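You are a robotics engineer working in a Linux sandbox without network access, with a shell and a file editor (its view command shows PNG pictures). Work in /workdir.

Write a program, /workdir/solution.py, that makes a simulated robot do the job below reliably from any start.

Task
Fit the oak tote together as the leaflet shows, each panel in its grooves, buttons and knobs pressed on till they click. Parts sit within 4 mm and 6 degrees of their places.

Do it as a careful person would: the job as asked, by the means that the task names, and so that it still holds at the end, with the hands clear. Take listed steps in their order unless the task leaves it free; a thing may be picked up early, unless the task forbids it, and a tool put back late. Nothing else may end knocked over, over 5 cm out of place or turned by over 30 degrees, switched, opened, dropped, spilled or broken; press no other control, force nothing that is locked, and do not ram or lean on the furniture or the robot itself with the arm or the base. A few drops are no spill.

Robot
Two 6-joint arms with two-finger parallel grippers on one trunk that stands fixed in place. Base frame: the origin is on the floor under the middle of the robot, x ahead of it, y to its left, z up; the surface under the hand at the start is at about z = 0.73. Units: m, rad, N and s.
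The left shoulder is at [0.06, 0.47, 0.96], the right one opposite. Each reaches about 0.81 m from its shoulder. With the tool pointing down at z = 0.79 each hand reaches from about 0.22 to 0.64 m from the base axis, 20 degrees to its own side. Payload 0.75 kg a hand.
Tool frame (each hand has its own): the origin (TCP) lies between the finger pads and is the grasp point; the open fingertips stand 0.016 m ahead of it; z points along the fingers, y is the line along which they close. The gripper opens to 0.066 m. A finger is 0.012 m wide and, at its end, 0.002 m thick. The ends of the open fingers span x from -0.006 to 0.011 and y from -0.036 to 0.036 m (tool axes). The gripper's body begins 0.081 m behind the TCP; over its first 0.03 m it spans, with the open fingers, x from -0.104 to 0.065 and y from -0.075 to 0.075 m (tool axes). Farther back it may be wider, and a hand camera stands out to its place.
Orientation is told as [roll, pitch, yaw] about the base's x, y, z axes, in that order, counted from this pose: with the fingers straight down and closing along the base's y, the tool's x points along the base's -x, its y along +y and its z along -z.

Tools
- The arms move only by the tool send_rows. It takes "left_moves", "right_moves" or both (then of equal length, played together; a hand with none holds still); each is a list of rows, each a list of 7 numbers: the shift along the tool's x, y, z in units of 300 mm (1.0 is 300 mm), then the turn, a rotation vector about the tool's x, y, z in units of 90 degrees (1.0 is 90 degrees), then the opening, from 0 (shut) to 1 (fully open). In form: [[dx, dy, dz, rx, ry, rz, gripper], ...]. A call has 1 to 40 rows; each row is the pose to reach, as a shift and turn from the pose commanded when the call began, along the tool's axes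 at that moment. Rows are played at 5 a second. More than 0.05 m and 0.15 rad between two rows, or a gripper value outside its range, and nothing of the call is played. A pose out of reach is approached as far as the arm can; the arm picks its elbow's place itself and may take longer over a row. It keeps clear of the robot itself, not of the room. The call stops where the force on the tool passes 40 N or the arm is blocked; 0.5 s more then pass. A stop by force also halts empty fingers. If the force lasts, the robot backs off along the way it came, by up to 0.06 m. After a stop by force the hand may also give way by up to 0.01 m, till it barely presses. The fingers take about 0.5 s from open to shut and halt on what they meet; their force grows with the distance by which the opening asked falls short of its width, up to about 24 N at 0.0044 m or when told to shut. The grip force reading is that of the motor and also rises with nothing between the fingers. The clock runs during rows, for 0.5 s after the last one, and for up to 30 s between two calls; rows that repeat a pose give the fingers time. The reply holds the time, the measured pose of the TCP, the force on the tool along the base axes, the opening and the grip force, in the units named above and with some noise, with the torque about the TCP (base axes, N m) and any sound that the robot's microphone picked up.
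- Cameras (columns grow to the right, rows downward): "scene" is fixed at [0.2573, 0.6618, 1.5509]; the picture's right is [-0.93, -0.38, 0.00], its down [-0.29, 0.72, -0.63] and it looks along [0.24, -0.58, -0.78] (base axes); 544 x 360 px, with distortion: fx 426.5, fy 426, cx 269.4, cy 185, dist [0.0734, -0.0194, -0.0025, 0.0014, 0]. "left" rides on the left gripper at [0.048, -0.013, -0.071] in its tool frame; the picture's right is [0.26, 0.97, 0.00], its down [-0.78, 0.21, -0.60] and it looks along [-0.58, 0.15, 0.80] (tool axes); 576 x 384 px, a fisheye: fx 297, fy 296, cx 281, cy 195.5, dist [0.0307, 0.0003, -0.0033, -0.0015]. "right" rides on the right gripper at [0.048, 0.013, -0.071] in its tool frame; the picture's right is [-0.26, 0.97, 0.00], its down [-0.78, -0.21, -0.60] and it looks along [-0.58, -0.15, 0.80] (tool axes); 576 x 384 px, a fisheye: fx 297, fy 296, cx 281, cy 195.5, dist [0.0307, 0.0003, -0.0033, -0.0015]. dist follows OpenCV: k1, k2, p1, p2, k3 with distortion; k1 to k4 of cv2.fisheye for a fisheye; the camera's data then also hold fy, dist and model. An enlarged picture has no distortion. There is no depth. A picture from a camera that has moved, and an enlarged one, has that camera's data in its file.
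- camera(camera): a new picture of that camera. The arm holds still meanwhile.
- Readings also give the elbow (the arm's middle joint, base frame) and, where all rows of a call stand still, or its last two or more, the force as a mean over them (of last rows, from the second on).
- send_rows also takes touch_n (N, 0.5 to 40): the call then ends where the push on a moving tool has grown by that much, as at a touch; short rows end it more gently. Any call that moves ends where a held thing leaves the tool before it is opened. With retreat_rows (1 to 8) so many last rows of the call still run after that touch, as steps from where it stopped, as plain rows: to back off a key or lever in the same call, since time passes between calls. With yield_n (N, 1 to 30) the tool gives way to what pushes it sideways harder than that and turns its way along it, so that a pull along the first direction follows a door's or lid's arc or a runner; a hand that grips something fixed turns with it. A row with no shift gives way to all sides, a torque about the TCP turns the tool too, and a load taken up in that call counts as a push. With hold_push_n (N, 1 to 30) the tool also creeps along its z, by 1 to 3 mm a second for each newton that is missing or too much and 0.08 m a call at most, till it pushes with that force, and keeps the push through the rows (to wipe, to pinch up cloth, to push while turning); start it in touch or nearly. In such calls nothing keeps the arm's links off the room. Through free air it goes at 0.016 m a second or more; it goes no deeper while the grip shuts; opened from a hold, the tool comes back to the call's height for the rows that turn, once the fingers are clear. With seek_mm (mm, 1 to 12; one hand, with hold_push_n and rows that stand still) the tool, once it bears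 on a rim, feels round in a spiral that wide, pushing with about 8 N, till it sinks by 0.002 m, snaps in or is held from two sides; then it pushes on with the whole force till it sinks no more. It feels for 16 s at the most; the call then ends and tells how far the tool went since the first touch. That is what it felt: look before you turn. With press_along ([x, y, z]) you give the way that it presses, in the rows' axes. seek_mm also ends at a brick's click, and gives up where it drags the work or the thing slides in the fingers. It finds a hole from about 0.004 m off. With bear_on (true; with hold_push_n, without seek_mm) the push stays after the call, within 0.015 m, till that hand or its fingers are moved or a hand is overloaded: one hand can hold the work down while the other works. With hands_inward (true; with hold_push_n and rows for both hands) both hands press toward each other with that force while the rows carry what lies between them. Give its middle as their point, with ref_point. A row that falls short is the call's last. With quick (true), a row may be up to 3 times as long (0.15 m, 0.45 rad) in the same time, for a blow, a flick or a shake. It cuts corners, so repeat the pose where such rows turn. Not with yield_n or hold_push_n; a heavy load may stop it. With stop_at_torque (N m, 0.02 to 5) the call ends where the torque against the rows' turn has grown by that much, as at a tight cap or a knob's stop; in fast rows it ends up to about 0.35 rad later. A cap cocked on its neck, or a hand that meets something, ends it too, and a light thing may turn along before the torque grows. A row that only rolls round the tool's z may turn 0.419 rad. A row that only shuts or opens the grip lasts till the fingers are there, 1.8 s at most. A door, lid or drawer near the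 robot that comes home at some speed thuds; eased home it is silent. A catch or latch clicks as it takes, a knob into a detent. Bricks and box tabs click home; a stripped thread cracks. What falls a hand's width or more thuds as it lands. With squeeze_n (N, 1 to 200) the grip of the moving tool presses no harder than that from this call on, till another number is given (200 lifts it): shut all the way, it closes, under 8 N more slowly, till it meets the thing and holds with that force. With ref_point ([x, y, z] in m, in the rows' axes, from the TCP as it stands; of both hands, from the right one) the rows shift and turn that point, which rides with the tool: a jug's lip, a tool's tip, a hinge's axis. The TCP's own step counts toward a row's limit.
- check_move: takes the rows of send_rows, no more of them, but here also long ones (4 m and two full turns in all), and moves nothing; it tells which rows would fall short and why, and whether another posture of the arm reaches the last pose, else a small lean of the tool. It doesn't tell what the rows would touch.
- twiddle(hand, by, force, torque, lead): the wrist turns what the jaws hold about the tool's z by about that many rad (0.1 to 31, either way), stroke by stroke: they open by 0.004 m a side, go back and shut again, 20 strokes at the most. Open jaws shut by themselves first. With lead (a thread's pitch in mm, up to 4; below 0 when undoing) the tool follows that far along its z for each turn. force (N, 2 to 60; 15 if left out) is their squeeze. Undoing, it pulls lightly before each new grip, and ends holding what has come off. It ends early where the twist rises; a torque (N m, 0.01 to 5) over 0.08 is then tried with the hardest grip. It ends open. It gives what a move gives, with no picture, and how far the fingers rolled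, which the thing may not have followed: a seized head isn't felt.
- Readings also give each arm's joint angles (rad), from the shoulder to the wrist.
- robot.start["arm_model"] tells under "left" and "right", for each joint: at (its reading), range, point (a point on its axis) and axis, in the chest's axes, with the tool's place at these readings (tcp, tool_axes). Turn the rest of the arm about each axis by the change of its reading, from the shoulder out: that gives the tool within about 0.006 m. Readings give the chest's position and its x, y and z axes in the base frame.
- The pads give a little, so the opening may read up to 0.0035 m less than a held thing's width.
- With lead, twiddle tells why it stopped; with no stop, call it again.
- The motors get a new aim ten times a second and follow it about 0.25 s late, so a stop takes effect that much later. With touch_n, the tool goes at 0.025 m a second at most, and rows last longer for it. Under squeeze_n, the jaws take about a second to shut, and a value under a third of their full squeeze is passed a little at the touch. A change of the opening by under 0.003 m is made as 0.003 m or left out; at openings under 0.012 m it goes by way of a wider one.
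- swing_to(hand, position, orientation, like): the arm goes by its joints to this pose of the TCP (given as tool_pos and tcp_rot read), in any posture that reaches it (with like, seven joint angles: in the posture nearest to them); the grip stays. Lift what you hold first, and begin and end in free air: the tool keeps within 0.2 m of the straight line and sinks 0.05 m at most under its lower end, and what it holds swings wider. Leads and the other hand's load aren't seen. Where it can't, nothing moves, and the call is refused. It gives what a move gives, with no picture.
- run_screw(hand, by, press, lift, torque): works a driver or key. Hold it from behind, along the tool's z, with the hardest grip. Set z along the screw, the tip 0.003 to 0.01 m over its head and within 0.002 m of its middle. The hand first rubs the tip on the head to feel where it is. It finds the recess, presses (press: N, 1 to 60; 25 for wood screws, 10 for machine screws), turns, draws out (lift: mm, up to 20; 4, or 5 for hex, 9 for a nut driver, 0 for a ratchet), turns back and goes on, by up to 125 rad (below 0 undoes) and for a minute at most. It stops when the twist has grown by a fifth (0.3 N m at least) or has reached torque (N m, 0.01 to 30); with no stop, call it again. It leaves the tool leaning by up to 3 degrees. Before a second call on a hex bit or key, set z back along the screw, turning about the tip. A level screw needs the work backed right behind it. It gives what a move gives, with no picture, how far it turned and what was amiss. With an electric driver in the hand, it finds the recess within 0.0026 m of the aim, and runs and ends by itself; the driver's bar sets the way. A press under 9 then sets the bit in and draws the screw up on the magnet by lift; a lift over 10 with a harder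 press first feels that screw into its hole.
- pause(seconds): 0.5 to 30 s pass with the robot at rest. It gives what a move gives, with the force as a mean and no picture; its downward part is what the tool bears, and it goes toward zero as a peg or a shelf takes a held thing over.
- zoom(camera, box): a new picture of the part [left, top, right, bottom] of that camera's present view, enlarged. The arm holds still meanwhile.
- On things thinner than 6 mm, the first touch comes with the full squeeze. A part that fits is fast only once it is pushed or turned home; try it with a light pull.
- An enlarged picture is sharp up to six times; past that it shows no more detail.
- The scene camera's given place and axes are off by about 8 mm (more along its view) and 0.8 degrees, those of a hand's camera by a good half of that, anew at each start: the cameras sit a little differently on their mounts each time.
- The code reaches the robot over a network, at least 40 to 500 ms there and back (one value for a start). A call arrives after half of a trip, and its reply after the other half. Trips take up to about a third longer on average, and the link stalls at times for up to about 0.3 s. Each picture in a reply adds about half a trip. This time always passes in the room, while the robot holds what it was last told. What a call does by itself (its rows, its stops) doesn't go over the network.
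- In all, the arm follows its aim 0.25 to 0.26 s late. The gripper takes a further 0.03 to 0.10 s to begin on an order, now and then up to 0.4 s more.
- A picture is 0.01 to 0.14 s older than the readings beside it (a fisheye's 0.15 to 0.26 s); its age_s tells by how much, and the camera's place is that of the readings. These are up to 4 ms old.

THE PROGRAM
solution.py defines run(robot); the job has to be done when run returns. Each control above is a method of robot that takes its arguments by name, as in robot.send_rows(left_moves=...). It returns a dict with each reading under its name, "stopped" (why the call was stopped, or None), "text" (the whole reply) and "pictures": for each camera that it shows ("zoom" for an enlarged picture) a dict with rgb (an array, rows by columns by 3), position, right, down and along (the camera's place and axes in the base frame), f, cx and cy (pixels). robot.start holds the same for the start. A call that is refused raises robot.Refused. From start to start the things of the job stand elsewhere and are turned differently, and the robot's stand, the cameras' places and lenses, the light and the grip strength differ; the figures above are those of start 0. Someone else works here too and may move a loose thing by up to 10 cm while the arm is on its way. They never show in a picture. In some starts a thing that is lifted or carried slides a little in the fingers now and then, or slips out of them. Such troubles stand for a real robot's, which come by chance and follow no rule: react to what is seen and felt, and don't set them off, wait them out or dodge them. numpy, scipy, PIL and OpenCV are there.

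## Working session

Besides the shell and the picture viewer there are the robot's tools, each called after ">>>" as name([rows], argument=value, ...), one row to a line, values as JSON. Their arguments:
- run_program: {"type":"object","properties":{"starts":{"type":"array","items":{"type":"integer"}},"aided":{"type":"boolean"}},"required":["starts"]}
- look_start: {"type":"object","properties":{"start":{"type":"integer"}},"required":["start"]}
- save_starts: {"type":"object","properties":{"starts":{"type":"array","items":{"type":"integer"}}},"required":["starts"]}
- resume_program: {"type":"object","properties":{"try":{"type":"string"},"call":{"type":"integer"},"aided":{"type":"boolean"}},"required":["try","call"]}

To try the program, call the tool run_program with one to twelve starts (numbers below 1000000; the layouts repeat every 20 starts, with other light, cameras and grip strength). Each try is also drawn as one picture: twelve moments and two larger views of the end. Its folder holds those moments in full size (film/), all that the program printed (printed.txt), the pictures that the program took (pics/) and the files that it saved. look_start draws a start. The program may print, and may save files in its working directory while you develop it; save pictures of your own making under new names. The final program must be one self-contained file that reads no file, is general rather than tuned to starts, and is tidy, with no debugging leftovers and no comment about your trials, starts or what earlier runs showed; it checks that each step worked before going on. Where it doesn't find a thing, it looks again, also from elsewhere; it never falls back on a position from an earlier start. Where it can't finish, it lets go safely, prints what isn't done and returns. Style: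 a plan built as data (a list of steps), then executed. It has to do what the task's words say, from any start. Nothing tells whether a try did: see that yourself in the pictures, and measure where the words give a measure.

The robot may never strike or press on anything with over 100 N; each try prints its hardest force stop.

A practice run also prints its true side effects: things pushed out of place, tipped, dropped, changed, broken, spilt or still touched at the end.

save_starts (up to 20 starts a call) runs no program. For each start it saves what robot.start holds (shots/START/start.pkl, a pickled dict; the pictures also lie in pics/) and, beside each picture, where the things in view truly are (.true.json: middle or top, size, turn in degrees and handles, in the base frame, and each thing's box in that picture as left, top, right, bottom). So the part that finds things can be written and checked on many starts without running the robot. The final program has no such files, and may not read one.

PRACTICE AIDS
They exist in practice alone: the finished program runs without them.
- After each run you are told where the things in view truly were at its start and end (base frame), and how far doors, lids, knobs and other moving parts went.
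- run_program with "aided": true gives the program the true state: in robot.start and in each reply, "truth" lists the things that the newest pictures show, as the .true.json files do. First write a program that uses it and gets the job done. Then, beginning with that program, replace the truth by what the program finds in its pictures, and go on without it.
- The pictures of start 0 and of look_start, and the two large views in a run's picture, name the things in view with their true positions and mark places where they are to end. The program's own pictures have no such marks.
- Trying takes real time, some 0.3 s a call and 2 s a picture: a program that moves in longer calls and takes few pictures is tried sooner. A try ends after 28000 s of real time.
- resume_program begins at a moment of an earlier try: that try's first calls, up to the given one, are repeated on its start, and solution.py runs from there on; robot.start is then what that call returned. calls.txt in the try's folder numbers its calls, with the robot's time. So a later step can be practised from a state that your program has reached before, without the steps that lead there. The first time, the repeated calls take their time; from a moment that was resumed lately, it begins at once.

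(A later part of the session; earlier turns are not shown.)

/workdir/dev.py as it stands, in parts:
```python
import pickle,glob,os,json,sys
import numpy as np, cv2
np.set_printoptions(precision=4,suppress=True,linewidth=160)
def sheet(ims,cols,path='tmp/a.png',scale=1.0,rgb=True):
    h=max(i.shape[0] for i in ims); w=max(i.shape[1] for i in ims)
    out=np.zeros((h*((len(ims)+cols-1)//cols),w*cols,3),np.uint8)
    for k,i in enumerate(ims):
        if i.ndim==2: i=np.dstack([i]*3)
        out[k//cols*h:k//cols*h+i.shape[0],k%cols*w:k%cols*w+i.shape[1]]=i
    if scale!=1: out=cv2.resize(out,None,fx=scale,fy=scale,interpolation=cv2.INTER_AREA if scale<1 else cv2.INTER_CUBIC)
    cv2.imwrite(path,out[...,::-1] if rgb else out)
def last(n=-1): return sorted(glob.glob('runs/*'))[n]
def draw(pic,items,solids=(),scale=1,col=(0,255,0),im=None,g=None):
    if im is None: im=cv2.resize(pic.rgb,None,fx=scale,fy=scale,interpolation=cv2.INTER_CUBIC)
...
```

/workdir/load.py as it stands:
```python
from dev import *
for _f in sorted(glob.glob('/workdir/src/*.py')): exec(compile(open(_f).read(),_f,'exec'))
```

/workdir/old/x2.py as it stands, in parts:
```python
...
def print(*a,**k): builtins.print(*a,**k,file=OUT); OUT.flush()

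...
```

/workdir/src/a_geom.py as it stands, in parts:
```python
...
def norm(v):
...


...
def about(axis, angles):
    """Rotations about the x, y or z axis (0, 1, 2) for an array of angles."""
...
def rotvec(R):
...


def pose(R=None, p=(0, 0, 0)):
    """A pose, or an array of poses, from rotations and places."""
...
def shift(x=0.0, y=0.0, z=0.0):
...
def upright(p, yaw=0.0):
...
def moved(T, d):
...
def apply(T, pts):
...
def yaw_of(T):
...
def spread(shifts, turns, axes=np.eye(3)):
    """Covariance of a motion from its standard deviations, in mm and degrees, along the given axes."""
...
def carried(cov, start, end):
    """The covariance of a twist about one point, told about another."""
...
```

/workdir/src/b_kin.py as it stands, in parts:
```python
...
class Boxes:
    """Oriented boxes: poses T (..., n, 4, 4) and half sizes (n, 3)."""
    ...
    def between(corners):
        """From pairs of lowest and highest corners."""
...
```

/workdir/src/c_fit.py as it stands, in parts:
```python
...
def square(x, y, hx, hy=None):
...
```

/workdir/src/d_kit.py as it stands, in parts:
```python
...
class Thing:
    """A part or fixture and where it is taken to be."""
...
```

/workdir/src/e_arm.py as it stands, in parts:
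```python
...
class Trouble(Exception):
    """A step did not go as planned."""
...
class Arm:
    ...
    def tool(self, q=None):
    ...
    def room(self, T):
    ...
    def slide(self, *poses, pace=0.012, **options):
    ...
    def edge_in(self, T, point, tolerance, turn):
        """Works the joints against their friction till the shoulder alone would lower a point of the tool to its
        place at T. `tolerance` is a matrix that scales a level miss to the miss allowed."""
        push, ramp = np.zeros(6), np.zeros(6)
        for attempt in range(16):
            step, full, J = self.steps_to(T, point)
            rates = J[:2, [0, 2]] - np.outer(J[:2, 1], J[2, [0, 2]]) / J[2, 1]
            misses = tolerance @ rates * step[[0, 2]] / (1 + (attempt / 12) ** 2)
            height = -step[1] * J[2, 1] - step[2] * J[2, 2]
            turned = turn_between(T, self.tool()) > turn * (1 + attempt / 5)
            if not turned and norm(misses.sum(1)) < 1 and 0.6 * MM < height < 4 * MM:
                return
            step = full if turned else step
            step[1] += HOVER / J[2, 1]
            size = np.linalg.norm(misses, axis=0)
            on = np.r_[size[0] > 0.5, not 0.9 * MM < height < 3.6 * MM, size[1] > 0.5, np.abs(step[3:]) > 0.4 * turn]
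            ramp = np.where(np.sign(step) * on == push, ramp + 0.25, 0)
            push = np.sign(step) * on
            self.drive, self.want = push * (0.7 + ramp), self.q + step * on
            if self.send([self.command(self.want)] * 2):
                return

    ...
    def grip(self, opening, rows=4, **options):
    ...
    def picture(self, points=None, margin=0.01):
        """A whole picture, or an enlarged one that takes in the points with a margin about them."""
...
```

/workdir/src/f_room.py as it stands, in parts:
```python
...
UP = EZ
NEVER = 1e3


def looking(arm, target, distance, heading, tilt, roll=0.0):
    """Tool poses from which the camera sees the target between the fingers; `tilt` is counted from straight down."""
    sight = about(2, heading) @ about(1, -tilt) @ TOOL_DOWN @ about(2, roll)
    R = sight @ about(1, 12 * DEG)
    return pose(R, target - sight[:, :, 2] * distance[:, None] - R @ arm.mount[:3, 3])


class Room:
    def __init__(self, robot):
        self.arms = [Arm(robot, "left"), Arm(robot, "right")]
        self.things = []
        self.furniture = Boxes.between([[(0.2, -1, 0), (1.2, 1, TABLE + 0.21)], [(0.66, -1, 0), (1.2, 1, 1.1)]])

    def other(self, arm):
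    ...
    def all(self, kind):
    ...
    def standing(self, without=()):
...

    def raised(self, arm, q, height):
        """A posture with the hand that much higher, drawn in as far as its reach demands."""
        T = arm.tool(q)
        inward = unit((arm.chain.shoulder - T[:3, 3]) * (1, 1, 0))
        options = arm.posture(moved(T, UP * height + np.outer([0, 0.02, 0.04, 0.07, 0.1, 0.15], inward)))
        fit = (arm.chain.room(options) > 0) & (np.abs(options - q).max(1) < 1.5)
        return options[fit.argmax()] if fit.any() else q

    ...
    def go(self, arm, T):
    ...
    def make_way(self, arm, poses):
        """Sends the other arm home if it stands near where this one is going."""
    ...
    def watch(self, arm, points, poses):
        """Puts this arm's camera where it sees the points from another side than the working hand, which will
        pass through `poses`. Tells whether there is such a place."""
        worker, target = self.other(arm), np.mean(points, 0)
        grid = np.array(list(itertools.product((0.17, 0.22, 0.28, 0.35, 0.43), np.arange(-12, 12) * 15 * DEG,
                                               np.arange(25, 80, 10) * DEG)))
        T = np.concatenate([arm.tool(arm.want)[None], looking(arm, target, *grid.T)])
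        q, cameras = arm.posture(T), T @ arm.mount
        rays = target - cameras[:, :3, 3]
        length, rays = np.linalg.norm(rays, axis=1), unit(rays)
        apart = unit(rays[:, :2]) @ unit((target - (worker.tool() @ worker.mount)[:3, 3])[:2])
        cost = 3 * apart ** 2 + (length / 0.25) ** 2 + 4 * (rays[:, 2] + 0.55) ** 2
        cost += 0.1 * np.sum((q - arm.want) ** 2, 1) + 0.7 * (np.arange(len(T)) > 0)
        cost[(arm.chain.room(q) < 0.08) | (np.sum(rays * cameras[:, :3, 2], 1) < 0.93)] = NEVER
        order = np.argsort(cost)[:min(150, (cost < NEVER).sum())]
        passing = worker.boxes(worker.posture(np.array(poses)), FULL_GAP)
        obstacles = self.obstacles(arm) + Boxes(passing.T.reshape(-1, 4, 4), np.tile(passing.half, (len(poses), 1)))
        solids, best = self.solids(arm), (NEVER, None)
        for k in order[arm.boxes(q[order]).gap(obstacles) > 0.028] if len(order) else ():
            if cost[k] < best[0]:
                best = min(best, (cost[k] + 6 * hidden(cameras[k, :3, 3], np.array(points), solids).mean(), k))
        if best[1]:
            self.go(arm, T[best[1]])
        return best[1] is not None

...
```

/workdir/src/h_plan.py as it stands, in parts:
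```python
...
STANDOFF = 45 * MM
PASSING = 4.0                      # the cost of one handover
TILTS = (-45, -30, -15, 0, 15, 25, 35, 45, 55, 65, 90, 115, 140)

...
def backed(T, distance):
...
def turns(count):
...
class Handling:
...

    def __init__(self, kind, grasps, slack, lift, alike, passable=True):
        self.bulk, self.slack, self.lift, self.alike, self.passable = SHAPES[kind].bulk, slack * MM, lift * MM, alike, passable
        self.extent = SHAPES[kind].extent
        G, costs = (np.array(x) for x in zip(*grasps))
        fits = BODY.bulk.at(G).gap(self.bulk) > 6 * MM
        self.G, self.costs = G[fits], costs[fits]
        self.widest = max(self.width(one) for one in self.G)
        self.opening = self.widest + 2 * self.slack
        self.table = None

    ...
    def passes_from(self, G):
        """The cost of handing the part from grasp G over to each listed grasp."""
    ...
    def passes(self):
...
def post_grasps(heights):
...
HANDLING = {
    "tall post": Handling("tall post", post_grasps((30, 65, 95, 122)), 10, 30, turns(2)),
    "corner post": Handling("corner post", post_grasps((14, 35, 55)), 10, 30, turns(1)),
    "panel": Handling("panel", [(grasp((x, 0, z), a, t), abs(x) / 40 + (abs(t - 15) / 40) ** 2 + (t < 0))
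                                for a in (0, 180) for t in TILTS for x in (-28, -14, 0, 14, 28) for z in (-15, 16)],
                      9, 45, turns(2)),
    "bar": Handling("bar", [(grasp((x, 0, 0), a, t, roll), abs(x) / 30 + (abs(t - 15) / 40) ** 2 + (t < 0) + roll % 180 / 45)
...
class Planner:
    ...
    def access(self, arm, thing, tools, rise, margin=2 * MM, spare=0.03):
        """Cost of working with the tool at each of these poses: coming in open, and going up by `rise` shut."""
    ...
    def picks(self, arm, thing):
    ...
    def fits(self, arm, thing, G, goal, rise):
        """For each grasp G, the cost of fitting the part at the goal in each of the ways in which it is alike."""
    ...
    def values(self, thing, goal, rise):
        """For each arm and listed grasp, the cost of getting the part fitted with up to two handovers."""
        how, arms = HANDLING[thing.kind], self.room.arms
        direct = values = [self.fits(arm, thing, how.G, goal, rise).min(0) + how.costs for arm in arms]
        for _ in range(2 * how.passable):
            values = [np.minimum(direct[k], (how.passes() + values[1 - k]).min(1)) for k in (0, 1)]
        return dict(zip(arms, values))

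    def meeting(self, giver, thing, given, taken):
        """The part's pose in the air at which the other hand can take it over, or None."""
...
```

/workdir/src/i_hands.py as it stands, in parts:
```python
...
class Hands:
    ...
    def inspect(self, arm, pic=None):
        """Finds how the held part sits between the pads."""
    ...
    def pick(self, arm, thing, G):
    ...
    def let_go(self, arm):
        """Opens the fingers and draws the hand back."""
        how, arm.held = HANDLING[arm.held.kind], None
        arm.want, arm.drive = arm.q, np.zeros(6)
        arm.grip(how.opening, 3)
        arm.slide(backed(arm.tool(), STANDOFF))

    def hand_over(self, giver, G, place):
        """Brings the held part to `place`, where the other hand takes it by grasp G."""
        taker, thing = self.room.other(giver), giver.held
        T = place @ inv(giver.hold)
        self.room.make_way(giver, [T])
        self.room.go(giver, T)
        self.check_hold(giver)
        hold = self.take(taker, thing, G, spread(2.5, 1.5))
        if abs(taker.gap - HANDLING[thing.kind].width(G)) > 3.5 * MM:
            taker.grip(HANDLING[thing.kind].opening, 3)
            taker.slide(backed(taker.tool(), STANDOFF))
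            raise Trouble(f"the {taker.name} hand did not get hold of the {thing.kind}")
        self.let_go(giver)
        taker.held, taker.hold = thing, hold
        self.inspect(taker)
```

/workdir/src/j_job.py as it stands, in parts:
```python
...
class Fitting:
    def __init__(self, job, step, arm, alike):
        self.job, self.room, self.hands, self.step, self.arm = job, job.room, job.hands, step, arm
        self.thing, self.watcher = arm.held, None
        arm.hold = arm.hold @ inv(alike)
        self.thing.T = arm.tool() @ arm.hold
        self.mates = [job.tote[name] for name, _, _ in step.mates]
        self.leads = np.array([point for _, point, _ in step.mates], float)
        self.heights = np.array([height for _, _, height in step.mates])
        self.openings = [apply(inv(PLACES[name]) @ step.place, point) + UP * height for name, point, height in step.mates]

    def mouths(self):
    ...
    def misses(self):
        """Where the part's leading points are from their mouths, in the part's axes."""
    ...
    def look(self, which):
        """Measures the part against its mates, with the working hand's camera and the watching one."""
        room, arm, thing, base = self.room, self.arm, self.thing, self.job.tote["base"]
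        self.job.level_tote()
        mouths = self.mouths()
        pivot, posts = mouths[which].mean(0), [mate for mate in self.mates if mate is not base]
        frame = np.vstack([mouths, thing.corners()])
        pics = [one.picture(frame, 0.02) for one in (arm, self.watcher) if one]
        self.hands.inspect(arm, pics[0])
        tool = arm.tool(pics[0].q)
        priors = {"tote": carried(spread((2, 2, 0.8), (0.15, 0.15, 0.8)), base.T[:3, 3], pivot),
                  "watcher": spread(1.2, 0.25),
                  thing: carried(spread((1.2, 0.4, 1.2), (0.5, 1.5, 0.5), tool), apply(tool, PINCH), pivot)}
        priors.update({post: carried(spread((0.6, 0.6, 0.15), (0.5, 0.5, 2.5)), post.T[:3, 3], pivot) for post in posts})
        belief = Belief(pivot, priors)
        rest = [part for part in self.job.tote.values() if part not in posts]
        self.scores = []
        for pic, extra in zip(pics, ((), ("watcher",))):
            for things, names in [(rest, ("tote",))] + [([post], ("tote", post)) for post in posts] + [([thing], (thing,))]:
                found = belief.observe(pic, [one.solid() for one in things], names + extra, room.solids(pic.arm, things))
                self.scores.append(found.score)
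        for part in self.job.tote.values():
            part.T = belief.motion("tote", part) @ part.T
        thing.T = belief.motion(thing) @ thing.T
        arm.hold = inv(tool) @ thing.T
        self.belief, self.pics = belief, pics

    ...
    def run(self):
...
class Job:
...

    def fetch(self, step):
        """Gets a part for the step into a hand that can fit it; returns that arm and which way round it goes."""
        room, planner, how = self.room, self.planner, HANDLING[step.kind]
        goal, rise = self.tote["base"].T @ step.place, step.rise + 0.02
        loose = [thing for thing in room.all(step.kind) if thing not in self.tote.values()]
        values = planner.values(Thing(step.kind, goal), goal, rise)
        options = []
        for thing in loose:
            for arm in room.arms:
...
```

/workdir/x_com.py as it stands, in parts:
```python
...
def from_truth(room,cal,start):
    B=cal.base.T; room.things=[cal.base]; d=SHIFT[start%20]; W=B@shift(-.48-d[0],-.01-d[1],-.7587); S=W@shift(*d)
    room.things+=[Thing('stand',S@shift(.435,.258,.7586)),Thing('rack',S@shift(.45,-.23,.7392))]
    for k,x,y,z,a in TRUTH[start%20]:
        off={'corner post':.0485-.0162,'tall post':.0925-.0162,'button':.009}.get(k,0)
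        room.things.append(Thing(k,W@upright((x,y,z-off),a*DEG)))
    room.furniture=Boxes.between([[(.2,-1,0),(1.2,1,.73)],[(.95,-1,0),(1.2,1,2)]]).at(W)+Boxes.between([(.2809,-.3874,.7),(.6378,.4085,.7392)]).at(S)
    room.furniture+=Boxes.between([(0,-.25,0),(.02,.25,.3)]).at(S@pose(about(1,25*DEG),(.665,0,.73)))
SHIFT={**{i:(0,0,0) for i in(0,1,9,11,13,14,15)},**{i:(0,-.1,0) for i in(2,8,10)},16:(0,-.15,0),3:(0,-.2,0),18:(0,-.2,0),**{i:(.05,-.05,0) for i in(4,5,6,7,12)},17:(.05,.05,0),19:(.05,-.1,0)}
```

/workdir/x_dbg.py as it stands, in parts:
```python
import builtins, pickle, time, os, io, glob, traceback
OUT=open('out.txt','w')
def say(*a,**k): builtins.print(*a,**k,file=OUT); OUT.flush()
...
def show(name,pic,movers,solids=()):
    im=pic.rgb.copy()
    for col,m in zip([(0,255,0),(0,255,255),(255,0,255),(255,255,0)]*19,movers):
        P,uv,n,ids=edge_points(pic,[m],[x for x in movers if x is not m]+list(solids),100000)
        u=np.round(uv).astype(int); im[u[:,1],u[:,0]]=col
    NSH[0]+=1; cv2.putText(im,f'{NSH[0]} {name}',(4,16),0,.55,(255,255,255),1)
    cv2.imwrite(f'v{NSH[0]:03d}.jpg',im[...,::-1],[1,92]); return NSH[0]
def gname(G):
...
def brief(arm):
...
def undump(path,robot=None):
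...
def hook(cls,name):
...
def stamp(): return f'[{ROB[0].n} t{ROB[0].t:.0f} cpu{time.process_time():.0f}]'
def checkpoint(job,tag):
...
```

View /workdir/tmp/a.png

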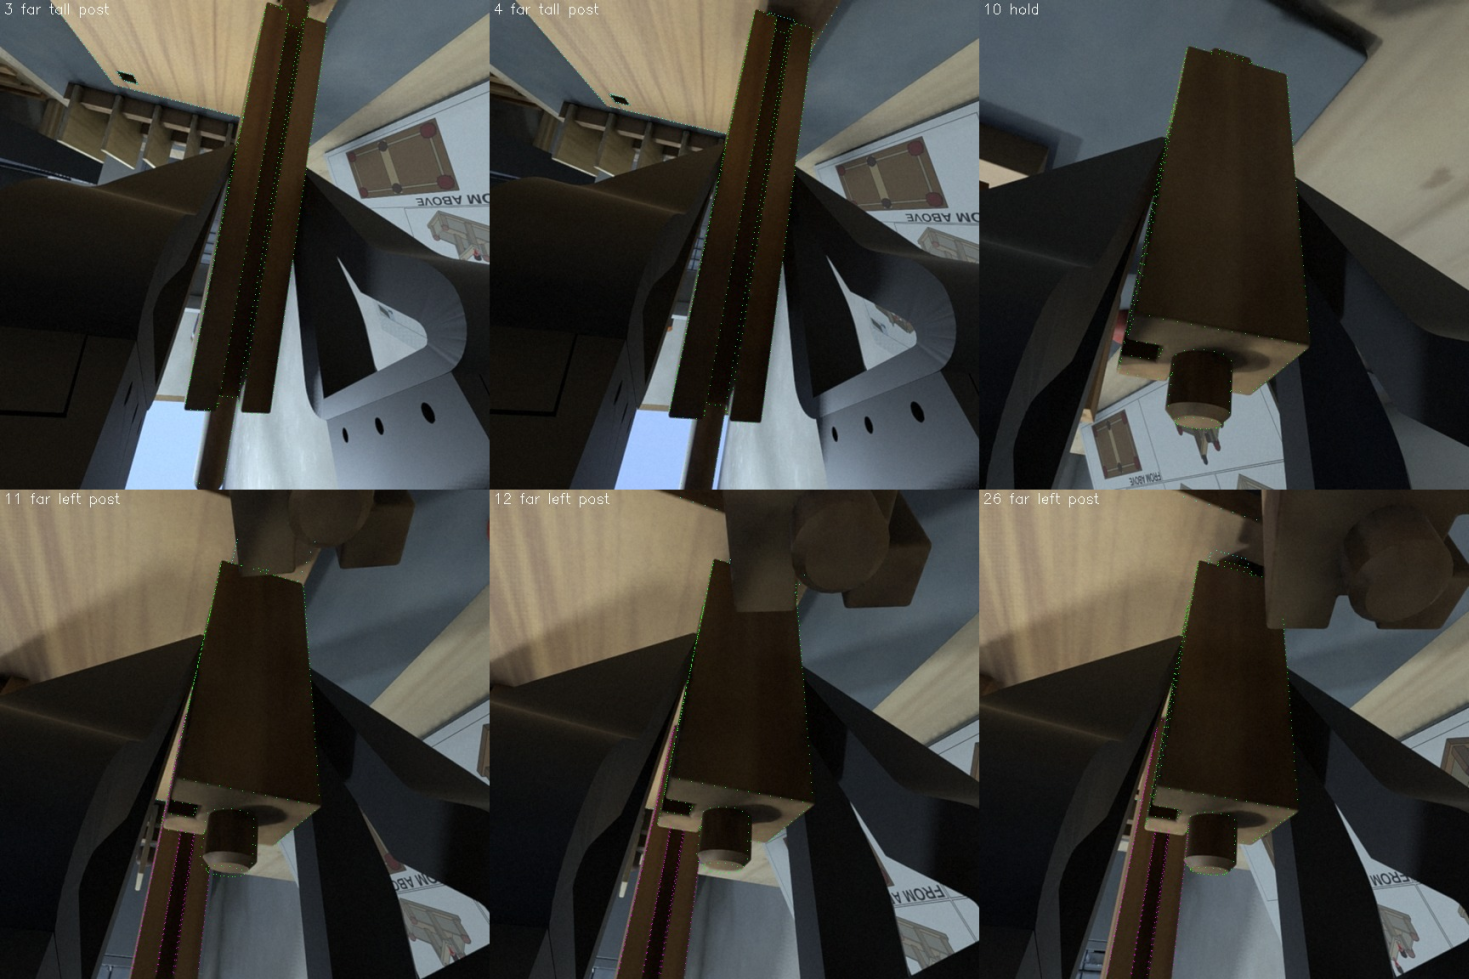

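```bash
cd /workdir; python - <<'EOF'
s=open('src/f_room.py').read()
s=s.replace("(np.sum(rays * cameras[:, :3, 2], 1) < 0.93)]","(np.sum(rays * sight, 1) < 0.97)]")
s=s.replace("        rays = target - cameras[:, :3, 3]\n","        rays, sight = target - cameras[:, :3, 3], T[:, :3, :3] @ about(1, -PITCHED)[:, 2]\n")
s=s.replace("R = sight @ about(1, 12 * DEG)","R = sight @ about(1, PITCHED)")
s=s.replace("NEVER = 1e3\n","NEVER = 1e3\nPITCHED = 25 * DEG   # the angle between the fingers and the line of sight that passes just ahead of them\n")
open('src/f_room.py','w').write(s)
s=open('src/j_job.py').read()
s=s.replace("""        frame = np.vstack([mouths, thing.corners()])
        pics = [one.picture(frame, 0.02) for one in (arm, self.watcher) if one]
""","""        around = (mouths[which, None] + np.array(square(0, 0, 0.03)) @ np.eye(2, 3)).reshape(-1, 3)
        corners = thing.corners()
        corners[:, 2] = np.minimum(corners[:, 2], pivot[2] + 0.05)
        pics = [arm.picture(np.vstack([around, corners]), 0.01)]
        if self.watcher:
            pics.append(self.watcher.picture(np.vstack([around, mouths, thing.corners()]), 0.025))
""")
s=s.replace("""        priors = {"tote": carried(spread((2, 2, 0.8), (0.15, 0.15, 0.8)), base.T[:3, 3], pivot),""","""        slid = 0.7 if self.looks else 2.0
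        self.looks += 1
        priors = {"tote": carried(spread((slid, slid, 0.7), (0.15, 0.15, 0.35 * slid)), base.T[:3, 3], pivot),""")
s=s.replace("self.thing, self.watcher = arm.held, None","self.thing, self.watcher, self.looks = arm.held, None, 0")
open('src/j_job.py','w').write(s)
s=open('src/e_arm.py').read()
s=s.replace("if not turned and norm(misses.sum(1)) < 1 and 0.6 * MM < height < 4 * MM:","if height < -1.5 * MM or not turned and norm(misses.sum(1)) < 1 and 0.6 * MM < height < 4 * MM:")
open('src/e_arm.py','w').write(s)
EOF
cat > rs.sh <<'EOF'
#!/bin/bash
# rs.sh RUNPREFIX CALL UNTIL : build a dev solution that resumes there (RUNPREFIX - = fresh)
cd /workdir
if [ "$1" = "-" ]; then echo "{\"until\":${3:-99}}" > cfg.json; else d=$(ls -d /workdir/runs/$1* | head -1); ls $d/ck/$2.pkl; echo "{\"until\":${3:-99},\"resume\":\"$d/ck/$2.pkl\"}" > cfg.json; fi
./mk.sh x_dbg.py x_truth.py x_com.py x_hooks.py x_run.py
EOF
cat > o.sh <<'EOF'
#!/bin/bash
cd /workdir; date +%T; grep -v 'hold v0' $(ls -d runs/* | tail -1)/out.txt | cut -c1-${1:-230}
EOF
chmod +x *.sh; ./rs.sh 015 25 6
```

```text
/workdir/runs/015_start0/ck/25.pkl
00:22:54
```

>>> resume_program(try="015_start0", call=25)

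```text
start 0: the program ran to its end; ended at 341 s after 129 calls; force stops 0; side effects: none; picture: runs/016_start0/film.png
truly, at the start (base frame, m): corner post middle [0.591, 0.397, 0.787], turned -169.0 degrees; corner post middle [0.593, 0.229, 0.787], turned 108.0 degrees; corner post middle [0.356, 0.16, 0.787], turned -177.0 degrees; corner post middle [0.533, 0.177, 0.787], turned -68.0 degrees; tall post middle [0.52, 0.225, 0.835], turned -90.0 degrees; tall post middle [0.52, 0.291, 0.835], turned -90.0 degrees; ply panel middle [0.335, -0.23, 0.778], turned -90.0 degrees; ply panel middle [0.381, -0.23, 0.778], turned -90.0 degrees; ply panel middle [0.427, -0.23, 0.778], turned -90.0 degrees; ply panel middle [0.473, -0.23, 0.778], turned -90.0 degrees; ply panel middle [0.519, -0.23, 0.778], turned -90.0 degrees; ply panel middle [0.565, -0.23, 0.778], turned -90.0 degrees; carrying bar middle [0.307, -0.034, 0.749], turned 59.0 degrees; red button middle [0.274, 0.323, 0.746], turned -153.0 degrees; red button middle [0.631, 0.167, 0.748], turned -100.0 degrees; red button middle [0.379, 0.342, 0.748], turned -111.0 degrees
truly, at the end (base frame, m): corner post middle [0.537, 0.126, 0.791], turned -180.0 degrees; corner post middle [0.593, 0.229, 0.787], turned 108.0 degrees; corner post middle [0.538, -0.106, 0.791], turned 90.0 degrees; corner post middle [0.422, 0.126, 0.791], turned -89.0 degrees; tall post middle [0.422, 0.01, 0.835], turned -89.0 degrees; tall post middle [0.538, 0.01, 0.835], turned -89.0 degrees; ply panel middle [0.335, -0.23, 0.778], turned -90.0 degrees; ply panel middle [0.381, -0.23, 0.778], turned -90.0 degrees; ply panel middle [0.427, -0.23, 0.778], turned -90.0 degrees; ply panel middle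 [0.473, -0.23, 0.778], turned -90.0 degrees; ply panel middle [0.519, -0.23, 0.778], turned -90.0 degrees; ply panel middle [0.565, -0.23, 0.778], turned -90.0 degrees; carrying bar middle [0.307, -0.034, 0.749], turned 59.0 degrees; red button middle [0.273, 0.323, 0.745], turned -153.0 degrees; red button middle [0.631, 0.167, 0.748], turned -100.0 degrees; red button middle [0.379, 0.342, 0.748], turned -111.0 degrees
```

```bash
cd /workdir; ./o.sh
```

```text
00:26:32
[25 t0 cpu1] CHECKPOINT far tall post
[25 t0 cpu2] pick left tall post [519. 292. 760.] p[ 0.  0. 65.] az0 t45
  see v1 [0.6 0.  0.6 0.3 0.1 1.7] 0.62/58
  hold v2 [-1.2  0.3 -0.8  0.   0.6  0. ] 0.49/45 gap 25.2
[32 t84 cpu3] fit left p[-0.  0. 62.] az-90 t46
  look v[3, 4] miss [-1.8 -0.1  9.9] rot [-0.6  0.8 -1.6] scores [70 54 82 69] tote [-0.5  0.8  0.8] w [ 0.7  0.1 -0.7] F[-2.1, 1.9, 3.2] gap 25.2
  edged 8 [-0.1 -0.3  1.2] rot [0.4 0.1 0.1] F[3.4, -2.8, -1.5] gap 25.2
  plunged 2 [ 1.2 -0.1 -5.5] F[-6.9, 4.1, 3.4] gap 25.2
  look v[5, 6] miss [ 0.5 -0.2 -6.1] rot [ 0.4  1.  -0.1] scores [69 55 79 64] tote [-0.  -0.2  0.8] w [ 0.4 -0.2 -0.7] F[-6.9, 4.1, 3.4] gap 25.2
  seated 2 [ 0.4 -0.7  1. ] F[-2.8, 1.7, 4.2] gap 25.2
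[54 t126 cpu4] CHECKPOINT near tall post
[54 t126 cpu4] pick left tall post [519. 226. 760.] p[ 0.  0. 65.] az0 t45
  see v7 [ 0.3 -0.2  1.   0.3  0.1  1.9] 0.63/59
  hold v8 [-0.6  0.2 -1.1  0.2  0.4 -0.4] 0.49/45 gap 25.2
[61 t142 cpu4] fit left p[-0. -1. 65.] az-90 t46
  look v[9, 10] miss [0.  0.4 9. ] rot [-0.2  0.7 -1.1] scores [76 56 66 69] tote [-0.1 -0.2  0.5] w [ 0.6  0.2 -0.7] F[-4.5, 4.7, 3.5] gap 25.2
  edged 0 [-0.2 -0.8  3.8] rot [-0.3 -0.  -0.1] F[-0.8, 1.7, 2.6] gap 25.2
  plunged 2 [ 1.1 -0.6 -4.7] F[-0.8, 1.1, 3.1] gap 25.2
  look v[11, 12] miss [ 0.6 -0.1 -5.1] rot [ 0.1 -0.2 -0.1] scores [79 55 62 65] tote [ 0.1 -0.1  0.3] w [ 0.6  0.2 -0.6] F[-0.8, 1.1, 3.1] gap 25.2
  seated 3 [-2.3 -1.8  1.3] F[-1.6, 3.7, 9.0] gap 25.2
[77 t179 cpu5] CHECKPOINT far left post
[77 t179 cpu8] pick left corner post [590. 398. 756.] p[ 0.  0. 35.] az90 t15
  see v13 [ 0.1 -0.3  0.8  0.   0.1 -0.1] 0.55/47
  hold v14 [-0.   0.2 -1.4 -1.2  0.2  0.7] 0.50/43 gap 25.2
[84 t197 cpu8] fit left p[ 0.  0. 31.] az-98 t15
  look v[15, 16] miss [1.3 0.1 5.8] rot [ 0.5 -0.  -0.2] scores [77 79 71 46] tote [ 0.6 -0.   0.4] w [-0.5  0.2  0.1] F[-11.8, 7.6, 0.3] gap 25.2
  edged 5 [-1.2  0.3  3.4] rot [-0.3 -0.6 -0. ] F[-14.7, 8.1, 0.3] gap 25.2
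  plunged 2 [ 0.2 -0.1 -4.6] F[-11.4, 6.7, 2.1] gap 25.2
  look v[17, 18] miss [ 0.1 -0.7 -5.3] rot [-0.6 -1.3  0.2] scores [76 68 66 45] tote [-0.3 -0.5  0.6] w [-0.2  0.2 -0.2] F[-11.4, 6.7, 2.1] gap 25.2
  seated 3 [-0.5 -0.1  1.1] F[-13.1, 8.5, 6.8] gap 25.2
[104 t233 cpu9] CHECKPOINT far right post
[104 t233 cpu9] pick right corner post [355. 161. 756.] p[ 0.  0. 55.] az-90 t45
  see v19 [-0.1 -0.2  1.4  0.1  0.2  0.6] 0.49/58
  hold v20 [ 0.4  0.3  1.1  1.1  0.7 -0.5] 0.46/49 gap 25.2
[112 t258 cpu10] fit right p[ 0. -0. 56.] az1 t46
  look v[21, 22] miss [-2.6  0.9 11.2] rot [ 0.1  0.3 -0.7] scores [60 56 55 56] tote [0.8 0.9 0.5] w [ 0.6 -0.3 -0.2] F[1.1, 2.7, 3.1] gap 25.2
  edged 1 [ 0.7 -0.3  3.4] rot [-0.2 -0.2 -0.1] F[-3.3, -4.8, -0.7] gap 25.2
  plunged 2 [ 0.2  0.6 -5.9] F[-2.5, -4.0, 3.2] gap 25.2
  look v[23, 24] miss [-0.1  0.1 -5.1] rot [-0.   0.4 -0.1] scores [62 53 51 56] tote [-0.1  0.2  0.4] w [ 0.2 -0.2  0.1] F[-2.5, -4.0, 3.2] gap 25.2
  seated 1 [-0.3  0.3  0.7] F[-2.8, -1.6, 4.5] gap 25.2
[126 t289 cpu11] CHECKPOINT near left post
[126 t289 cpu11] pick left corner post [532. 178. 756.] p[ 0.  0. 35.] az0 t25
  see v25 [-0.   0.1  1.2  0.1  0.2 -0.3] 0.57/44
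  hold v26 [ 0.1 -0.3 -0.8 -1.   0.1  0.5] 0.48/35 gap 25.2
[133 t302 cpu12] fit left p[ 0. -1. 36.] az-92 t25
  look v[27, 28] miss [-0.2 -0.5  9.2] rot [-0.2  0.2 -0.2] scores [67 59 52 58] tote [ 0.9 -0.9  0.1] w [-0.3  0.1 -0.2] F[1.5, -1.0, 3.0] gap 25.2
  edged 6 [0.1 1.1 3.3] rot [-0.1 -0.1 -0.1] F[4.4, -3.4, -0.2] gap 25.2
  plunged 2 [-1.1  0.3 -5.2] F[-2.4, 1.3, 4.4] gap 25.2
  look v[29, 30] miss [-1.  -0.5 -5.8] rot [-0.6 -0.1 -0.2] scores [53 61 51 47] tote [ 0.2 -0.2 -0.1] w [-0.5  0.3  0.6] F[-2.4, 1.3, 4.4] gap 25.2
  seated 3 [0.1 1.2 1.2] F[1.0, 2.7, 13.6] gap 25.2
[154 t340 cpu13] CHECKPOINT near right post
Traceback (most recent call last):
  File "solution.py", line 1711, in run
    checkpoint(job,step.name); job.do(step)
                               ~~~~~~^^^^^^
  File "solution.py", line 1578, in do
    arm, alike = self.fetch(step)
                 ~~~~~~~~~~^^^^^^
  File "solution.py", line 1559, in fetch
    raise Trouble(f"no grasp brings a {step.kind} to its place")
<run_path>.Trouble: no grasp brings a corner post to its place
```

```bash
cd /workdir; cat > off.py <<'EOF'
# offline use of checkpoints / looks: from off import *
from load import *
import builtins
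_src=open('/workdir/x_dbg.py').read().replace("open('out.txt','w')","sys.stdout").replace("cv2.imwrite(f'v{","cv2.imwrite(f'/workdir/tmp/v{")
for _c in list(globals().values()):
    if isinstance(_c,type) and _c.__name__ in globals() and _c.__module__=='load': _c.__module__=__name__
import load as _l
exec(compile(_src,'x_dbg','exec'),_l.__dict__); exec(open('/workdir/x_truth.py').read()+open('/workdir/x_com.py').read(),_l.__dict__)
from load import *
def rundir(p): return last(int(p)) if p[0]=='-' else sorted(glob.glob(f'/workdir/runs/{p}*'))[0]
def ck(p,n): return undump(f'{rundir(p)}/ck/{n}.pkl')
def lk(p,n): return undump(f'{rundir(p)}/looks/{n}.pkl')
EOF
cat > tmp/t1.py <<'EOF'
import sys; sys.path.insert(0,'/workdir')
from off import *
job=ck('016',154); room=job.room; pl=job.planner; step=PLAN[5]; how=HANDLING[step.kind]
th=[t for t in room.all(step.kind) if t not in job.tote.values()][0]; goal=job.tote['base'].T@step.place
P=how.passes()
for arm in room.arms:
    p=pl.picks(arm,th); f=pl.fits(arm,th,how.G,goal,.036).min(0)
    print(arm.name,'picks',[(gname(G),(P[k]<NEVER).sum()) for k,G in enumerate(how.G) if p[k]<NEVER]); print('fits',[(gname(G),(P[:,k]<NEVER).sum()) for k,G in enumerate(how.G) if f[k]<NEVER])
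for k,G in enumerate(how.G[:39]): print(gname(G),(P[k]<NEVER).sum())
EOF
export OMP_NUM_THREADS=1 OPENBLAS_NUM_THREADS=1; python tmp/t1.py | sed 's/np.int64//g; s/p\[ *-\?0. *-\?0. */[/g'
```

```text
left picks [('[14.] az180 t45', (0)), ('[35.] az180 t45', (6)), ('[55.] az180 t45', (14)), ('[14.] az180 t30', (0)), ('[35.] az180 t30', (6)), ('[55.] az180 t30', (15)), ('[14.] az180 t15', (0)), ('[35.] az180 t15', (3)), ('[55.] az180 t15', (14)), ('[14.] az0 t0', (0)), ('[35.] az0 t0', (6)), ('[55.] az0 t0', (16)), ('[55.] az-90 t45', (14)), ('[35.] az-90 t30', (6)), ('[55.] az-90 t30', (15)), ('[14.] az-90 t15', (0)), ('[35.] az-90 t15', (3)), ('[55.] az-90 t15', (14)), ('[14.] az0 t0', (0)), ('[35.] az0 t0', (6)), ('[55.] az0 t0', (16)), ('[14.] az0 t0', (0)), ('[35.] az0 t0', (6)), ('[55.] az0 t0', (16)), ('[14.] az180 t15', (0)), ('[35.] az180 t15', (3)), ('[55.] az180 t15', (15)), ('[14.] az180 t25', (0)), ('[35.] az180 t25', (6)), ('[55.] az180 t25', (15)), ('[14.] az180 t35', (0)), ('[35.] az180 t35', (6)), ('[55.] az180 t35', (18)), ('[14.] az180 t45', (0)), ('[35.] az180 t45', (6)), ('[55.] az180 t45', (18)), ('[35.] az180 t55', (2)), ('[55.] az180 t55', (13)), ('[35.] az180 t65', (2)), ('[55.] az180 t65', (10)), ('[14.] az0 t0', (0)), ('[35.] az0 t0', (6)), ('[55.] az0 t0', (16)), ('[14.] az-90 t15', (0)), ('[35.] az-90 t15', (3)), ('[55.] az-90 t15', (15)), ('[14.] az-90 t25', (0)), ('[35.] az-90 t25', (6)), ('[55.] az-90 t25', (15)), ('[35.] az-90 t35', (6)), ('[55.] az-90 t35', (18)), ('[55.] az-90 t45', (18))]
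fits []
right picks []
fits [('[35.] az180 t15', (3)), ('[55.] az180 t15', (14)), ('[14.] az0 t0', (0)), ('[35.] az0 t0', (6)), ('[55.] az0 t0', (16)), ('[14.] az0 t15', (0)), ('[35.] az0 t15', (3)), ('[55.] az0 t15', (15)), ('[14.] az0 t25', (0)), ('[35.] az0 t25', (6)), ('[55.] az0 t25', (15)), ('[14.] az0 t35', (0)), ('[35.] az0 t35', (6)), ('[55.] az0 t35', (18)), ('[35.] az0 t45', (6)), ('[55.] az0 t45', (18)), ('[35.] az0 t55', (2)), ('[55.] az0 t55', (13)), ('[55.] az0 t65', (10)), ('[14.] az90 t15', (0)), ('[35.] az90 t15', (3)), ('[55.] az90 t15', (15)), ('[35.] az90 t25', (6)), ('[55.] az90 t25', (15)), ('[35.] az90 t35', (6)), ('[55.] az90 t35', (18)), ('[55.] az90 t45', (18)), ('[35.] az-0 t45', (6)), ('[55.] az-0 t45', (14)), ('[14.] az-0 t30', (0)), ('[35.] az-0 t30', (6)), ('[55.] az-0 t30', (15)), ('[14.] az-0 t15', (0)), ('[35.] az-0 t15', (3)), ('[55.] az-0 t15', (14)), ('[14.] az0 t0', (0)), ('[35.] az0 t0', (6)), ('[55.] az0 t0', (16)), ('[14.] az180 t15', (0)), ('[35.] az180 t15', (3)), ('[55.] az180 t15', (15)), ('[14.] az180 t25', (0)), ('[35.] az180 t25', (6)), ('[55.] az180 t25', (15)), ('[35.] az90 t30', (6)), ('[55.] az90 t30', (15)), ('[14.] az90 t15', (0)), ('[35.] az90 t15', (3)), ('[55.] az90 t15', (14)), ('[14.] az0 t0', (0)), ('[35.] az0 t0', (6)), ('[55.] az0 t0', (16)), ('[35.] az-90 t15', (3)), ('[55.] az-90 t15', (15))]
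[14.] az180 t45 0
[35.] az180 t45 6
[55.] az180 t45 14
[14.] az180 t30 0
[35.] az180 t30 6
[55.] az180 t30 15
[14.] az180 t15 0
[35.] az180 t15 3
[55.] az180 t15 14
[14.] az0 t0 0
[35.] az0 t0 6
[55.] az0 t0 16
[14.] az0 t15 0
[35.] az0 t15 3
[55.] az0 t15 15
[14.] az0 t25 0
[35.] az0 t25 6
[55.] az0 t25 15
[14.] az0 t35 0
[35.] az0 t35 6
[55.] az0 t35 18
[14.] az0 t45 0
[35.] az0 t45 6
[55.] az0 t45 18
[14.] az0 t55 0
[35.] az0 t55 2
[55.] az0 t55 13
[14.] az0 t65 7
[35.] az0 t65 2
[55.] az0 t65 10
[14.] az0 t90 32
[35.] az0 t90 0
[55.] az0 t90 5
[14.] az0 t115 51
[35.] az0 t115 6
[55.] az0 t115 4
[14.] az0 t140 78
[35.] az0 t140 29
[55.] az0 t140 0
```

```bash
cd /workdir; python - <<'EOF'
s=open('src/h_plan.py').read()
s=s.replace("PASSING = 4.0                      # the cost of one handover\n","PASSING, RESTING = 4.0, 6.0        # the costs of one handover and of setting a part down to take it anew\n")
s=s.replace("def __init__(self, kind, grasps, slack, lift, alike, passable=True):\n        self.bulk, self.slack, self.lift, self.alike, self.passable = SHAPES[kind].bulk, slack * MM, lift * MM, alike, passable\n        self.extent = SHAPES[kind].extent\n",
"def __init__(self, kind, grasps, slack, lift, alike, passable=True, stands=True):\n        self.bulk, self.extent = SHAPES[kind].bulk, SHAPES[kind].extent\n        self.slack, self.lift, self.alike, self.passable, self.stands = slack * MM, lift * MM, alike, passable, stands\n")
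s=s.replace('post_grasps((30, 65, 95, 122)), 10, 30, turns(2))','post_grasps((30, 65, 95, 122)), 10, 30, turns(2), stands=False)')
s=s.replace("9, 45, turns(2)),","9, 45, turns(2), stands=False),")
s=s.replace("""        direct = values = [self.fits(arm, thing, how.G, goal, rise).min(0) + how.costs for arm in arms]
        for _ in range(2 * how.passable):
            values = [np.minimum(direct[k], (how.passes() + values[1 - k]).min(1)) for k in (0, 1)]
        return dict(zip(arms, values))
""","""        direct = [self.fits(arm, thing, how.G, goal, rise).min(0) + how.costs for arm in arms]
        from_above = (how.G[:, 2, 2] < -0.55) & (np.abs(how.G[:, 2, 1]) < 0.1) & how.stands
        rested = np.where(from_above, RESTING + np.min(direct) + 1 + how.costs, NEVER)
        values = first = [np.minimum(costs, rested) for costs in direct]
        for _ in range(2 * how.passable):
            values = [np.minimum(first[k], (how.passes() + values[1 - k]).min(1)) for k in (0, 1)]
        return dict(zip(arms, direct)), dict(zip(arms, values))

    def resting_place(self, giver, thing, direct):
        \"\"\"The least cost and the pose for setting the held part down where a hand can take it to its place.\"\"\"
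        how, room, best = HANDLING[thing.kind], self.room, (NEVER, None)
        for spot in room.free_spots(thing)[:5] if how.stands else ():
            T = shift(*spot) @ turns(12) @ shift(z=-how.extent[:, 2].min())
            costs = self.access(giver, thing, T @ inv(giver.hold), how.lift, 6 * MM, 0.1)
            for k in np.argsort(costs)[:4]:
                for arm in room.arms if costs[k] < NEVER else ():
                    good = direct[arm] < NEVER
                    taking = self.access(arm, thing, T[k] @ how.G[good], how.lift, 6 * MM, 0.1) + direct[arm][good]
                    if RESTING + costs[k] + taking.min(initial=NEVER) < best[0]:
                        best = (RESTING + costs[k] + taking.min(), T[k])
        return best
""")
s=s.replace('''"""For each arm and listed grasp, the cost of getting the part fitted with up to two handovers."""''','''"""For each arm and listed grasp, the cost of fitting the part directly, and the least cost by any way."""''')
open('src/h_plan.py','w').write(s)

s=open('src/f_room.py').read()
s=s.replace('''    def raised(''','''    def free_spots(self, thing):
        """Points on the mat, well apart, with room for the thing; those that both hands reach best come first."""
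        (hx, hy, hz), reach = self.mat.half[0], np.abs(thing.shape.extent[:, :2]).max()
        grid = np.array(list(itertools.product(np.arange(-hx, hx, 0.012), np.arange(-hy, hy, 0.012), [hz])))
        points = apply(self.mat.T[0], grid[(np.abs(grid[:, :2]) < np.array([hx, hy]) - 0.012 - 0.6 * reach).all(1)])
        others = sum((one.shape.bulk.at(one.T) for one in self.standing([thing])), Boxes())
        clear = Boxes.between([(0, 0, 0), (0, 0, 0.1)]).at(pose(None, points)).gap(others, reach + 0.05) - reach
        far = np.max([np.linalg.norm((points - arm.chain.shoulder)[:, :2], axis=1) for arm in self.arms], 0)
        spots = []
        for k in np.argsort(np.maximum(far, 0.57) - 2.5 * clear):
            if clear[k] > 0.012 and len(spots) < 10 and all(norm(points[k] - spot) > 0.035 for spot in spots):
                spots.append(points[k])
        return spots

    def raised(''')
s=s.replace("        self.things = []\n","        self.things, self.mat = [], None\n")
open('src/f_room.py','w').write(s)

s=open('src/i_hands.py').read()
s=s.replace('''    def hand_over(''','''    def set_down(self, arm, place):
        """Stands the held part on the mat."""
        thing = arm.held
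        self.room.make_way(arm, [place @ inv(arm.hold)])
        self.room.go(arm, moved(place, UP * 0.025) @ inv(arm.hold))
        self.inspect(arm)
        T = place @ inv(arm.hold)
        arm.slide(moved(T, UP * 6 * MM), learn=0.8)
        for lower in (0, MM, 2.5 * MM):
            arm.slide(moved(T, -UP * lower), pace=3 * MM, learn=0)
            if thing.T[2, 3] < place[2, 3] + 0.4 * MM:
                break
        thing.T = upright((*thing.T[:2, 3], place[2, 3]), yaw_of(thing.T))
        self.let_go(arm)

    def hand_over(''')
s=s.replace("""        arm.grip(how.opening, 3)
        arm.slide(backed(arm.tool(), STANDOFF))
""","""        arm.grip(arm.gap + 5 * MM, 3)
        arm.grip(how.opening, 1)
        arm.slide(backed(arm.tool(), STANDOFF))
""")
open('src/i_hands.py','w').write(s)

s=open('src/j_job.py').read()
a=s.index("    def fetch(self, step):")
s=s[:a]+'''    def pick_best(self, step, values):
        """Picks up the loose part that is easiest to bring to the step's place."""
        options = []
        for thing in self.room.all(step.kind):
            for arm in self.room.arms if thing not in self.tote.values() else ():
                costs = self.planner.picks(arm, thing) + values[arm]
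                options.append((costs.min(), thing, arm, HANDLING[step.kind].G[costs.argmin()]))
        cost, thing, arm, G = min(options, key=lambda option: option[0])
        if cost >= NEVER:
            raise Trouble(f"no grasp brings a {step.kind} to its place")
        self.hands.pick(arm, thing, G)

    def advance(self, step):
        """Makes the next move of a step: picks a part up, passes it on, sets it down or fits it."""
        room, planner, how = self.room, self.planner, HANDLING[step.kind]
        goal, rise = self.tote["base"].T @ step.place, step.rise + 0.02
        direct, values = planner.values(Thing(step.kind, goal), goal, rise)
        arm = next((arm for arm in room.arms if arm.held), None)
        if arm is None:
            return self.pick_best(step, values)
        thing, G = arm.held, inv(arm.hold)
        fitting = planner.fits(arm, thing, G[None], goal, rise)[:, 0] + how.cost(G)
        passing = how.passes_from(G) + values[room.other(arm)]
        resting, spot = planner.resting_place(arm, thing, direct) if fitting.min() > RESTING else (NEVER, None)
        for k in np.argsort(passing)[:12]:
            place = planner.meeting(arm, thing, G, how.G[k]) if passing[k] < min(fitting.min(), resting, NEVER) else None
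            if place is not None:
                return self.hands.hand_over(arm, how.G[k], place)
        if resting < min(fitting.min(), NEVER):
            return self.hands.set_down(arm, spot)
        if fitting.min() >= NEVER:
            raise Trouble(f"no grasp brings the {step.kind} to its place")
        Fitting(self, step, arm, how.alike[fitting.argmin()]).run()
        self.tote[step.name] = thing

    def do(self, step):
        for _ in range(10):
            if step.name not in self.tote:
                self.advance(step)
'''
open('src/j_job.py','w').write(s)
s=open('x_com.py').read()
s=s.replace("    room.furniture+=Boxes.between([(0,-.25","    room.mat=Boxes.between([(.2809,-.3874,.7),(.6378,.4085,.7392)]).at(S)\n    room.furniture+=Boxes.between([(0,-.25")
open('x_com.py','w').write(s)
s=open('x_run.py').read()
s=s.replace("    try:\n","    if not hasattr(job.room,'mat'): job.room.mat=Boxes(job.room.furniture.T[2:3],job.room.furniture.half[2:3])\n    try:\n")
open('x_run.py','w').write(s)
s=open('x_hooks.py').read()
s+='''@hook(Hands,'set_down')
def _(old,s,arm,place):
    say(stamp(),'set down',arm.name,'at',np.round(place[:3,3]*1e3)); return old(s,arm,place)
@hook(Hands,'let_go')
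def _(old,s,arm):
    say('  let go at',arm.held.T[:3,3]*1e3,(arm.tool()@arm.hold)[2,3]*1e3//.1/10,rotvec(arm.tool()@arm.hold@inv(upright((0,0,0),yaw_of(arm.held.T))))[:2]/DEG,brief(arm)); return old(s,arm)
@hook(Job,'advance')
def _(old,s,step):
    checkpoint(s,step.name); return old(s,step)
'''
open('x_hooks.py','w').write(s)
s=open('x_run.py').read().replace("checkpoint(job,step.name); job.do","job.do"); open('x_run.py','w').write(s)
EOF
./rs.sh 016 154 8; tail -2 runs/016*/calls.txt
```

```text
/workdir/runs/016_start0/ck/154.pkl
00:29:02
153 338.0 s send_rows
154 340.5 s send_rows
```

>>> resume_program(try="016_start0", call=154)

```text
start 0: the program ran to its end; ended at 449 s after 43 calls; force stops 0; side effects: none; picture: runs/017_start0/film.png
truly, at the start (base frame, m): corner post middle [0.591, 0.397, 0.787], turned -169.0 degrees; corner post middle [0.593, 0.229, 0.787], turned 108.0 degrees; corner post middle [0.356, 0.16, 0.787], turned -177.0 degrees; corner post middle [0.533, 0.177, 0.787], turned -68.0 degrees; tall post middle [0.52, 0.225, 0.835], turned -90.0 degrees; tall post middle [0.52, 0.291, 0.835], turned -90.0 degrees; ply panel middle [0.335, -0.23, 0.778], turned -90.0 degrees; ply panel middle [0.381, -0.23, 0.778], turned -90.0 degrees; ply panel middle [0.427, -0.23, 0.778], turned -90.0 degrees; ply panel middle [0.473, -0.23, 0.778], turned -90.0 degrees; ply panel middle [0.519, -0.23, 0.778], turned -90.0 degrees; ply panel middle [0.565, -0.23, 0.778], turned -90.0 degrees; carrying bar middle [0.307, -0.034, 0.749], turned 59.0 degrees; red button middle [0.274, 0.323, 0.746], turned -153.0 degrees; red button middle [0.631, 0.167, 0.748], turned -100.0 degrees; red button middle [0.379, 0.342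, 0.748], turned -111.0 degrees
truly, at the end (base frame, m): corner post middle [0.537, 0.126, 0.791], turned -180.0 degrees; corner post middle [0.422, -0.106, 0.791], turned 0.0 degrees; corner post middle [0.538, -0.106, 0.791], turned 90.0 degrees; corner post middle [0.422, 0.126, 0.791], turned -89.0 degrees; tall post middle [0.422, 0.01, 0.835], turned -89.0 degrees; tall post middle [0.538, 0.01, 0.835], turned -89.0 degrees; ply panel middle [0.335, -0.23, 0.778], turned -90.0 degrees; ply panel middle [0.381, -0.23, 0.778], turned -90.0 degrees; ply panel middle [0.427, -0.23, 0.778], turned -90.0 degrees; ply panel middle [0.473, -0.23, 0.778], turned -90.0 degrees; ply panel middle [0.519, -0.23, 0.778], turned -90.0 degrees; ply panel middle [0.565, -0.23, 0.778], turned -90.0 degrees; carrying bar middle [0.307, -0.034, 0.749], turned 59.0 degrees; red button middle [0.273, 0.323, 0.745], turned -153.0 degrees; red button middle [0.631, 0.167, 0.748], turned -100.0 degrees; red button middle [0.379, 0.342, 0.748], turned -111.0 degrees
```

```bash
cd /workdir; ./o.sh
```

```text
00:32:46
[154 t0 cpu1] CHECKPOINT near right post
[154 t0 cpu3] pick left corner post [592. 230. 756.] p[ 0.  0. 14.] az180 t25
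  see v1 [ 0.7 -0.3  0.6  0.7  0.2  2.2] 0.49/57
  hold v2 [-0.  -0.4 -0.7 -0.8 -0.3 -1.2] 0.50/48 gap 25.5
[161 t360 cpu4] CHECKPOINT near right post
[161 t360 cpu4] set down left at [304.  70. 756.]
  hold v3 [ 0.1  0.  -0.2  0.   0.5 -0.2] 0.45/43 gap 25.5
  let go at [304.3  70.2 756.3] 757.3 [-0.3 -0.1] F[-2.2, 5.2, 7.5] gap 25.5
[171 t387 cpu5] CHECKPOINT near right post
[171 t387 cpu5] pick right corner post [304.  70. 756.] p[ 0.  0. 35.] az0 t25
  see v4 [-1.3 -1.4  0.8  0.2 -0.3  0.6] 0.58/52
  hold v5 [ 2.3  0.4 -0.3 -0.9 -1.3  1.3] 0.33/29 gap 25.2
[179 t412 cpu6] CHECKPOINT near right post
[179 t412 cpu6] fit right p[ 1. -0. 35.] az-2 t24
  look v[6, 7] miss [ 1.  -1.5  9.1] rot [0.7 2.6 0.3] scores [54 51 50 59] tote [-1.3  0.8 -0.6] w [0.1 0.6 1.1] F[0.4, 1.1, 4.1] gap 25.2
  edged 4 [0.4 0.7 2.1] rot [0.1 0.2 0.3] F[-2.3, -1.0, -0.7] gap 25.2
  plunged 2 [-0.5  0.2 -4.9] F[-2.9, -4.3, 4.0] gap 25.2
  look v[8, 9] miss [ 0.3 -0.2 -4.8] rot [-0.5 -0.   0.5] scores [47 47 50 60] tote [-0.3  0.3 -0.1] w [0.2 0.4 1.2] F[-2.9, -4.3, 4.0] gap 25.2
  seated 1 [ 0.8 -0.1  0.1] F[0.9, 1.8, 5.1] gap 25.2
  let go at [ 421.9 -104.4  759.6] 759.6 [ 0.  -0.5] F[0.9, 1.8, 5.1] gap 25.2
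[197 t448 cpu7] CHECKPOINT far left panel
Traceback (most recent call last):
  File "solution.py", line 1772, in run
    job.do(step)
    ~~~~~~^^^^^^
  File "solution.py", line 1631, in do
    self.advance(step)
    ~~~~~~~~~~~~^^^^^^
  File "solution.py", line 1678, in <lambda>
    old=getattr(cls,name); setattr(cls,name,lambda *a,**k:f(old,*a,**k))
                                                          ~^^^^^^^^^^^^
  File "solution.py", line 1760, in _
    checkpoint(s,step.name); return old(s,step)
                                    ~~~^^^^^^^^
  File "solution.py", line 1612, in advance
    return self.pick_best(step, values)
           ~~~~~~~~~~~~~~^^^^^^^^^^^^^^
  File "solution.py", line 1602, in pick_best
    raise Trouble(f"no grasp brings a {step.kind} to its place")
<run_path>.Trouble: no grasp brings a panel to its place
```

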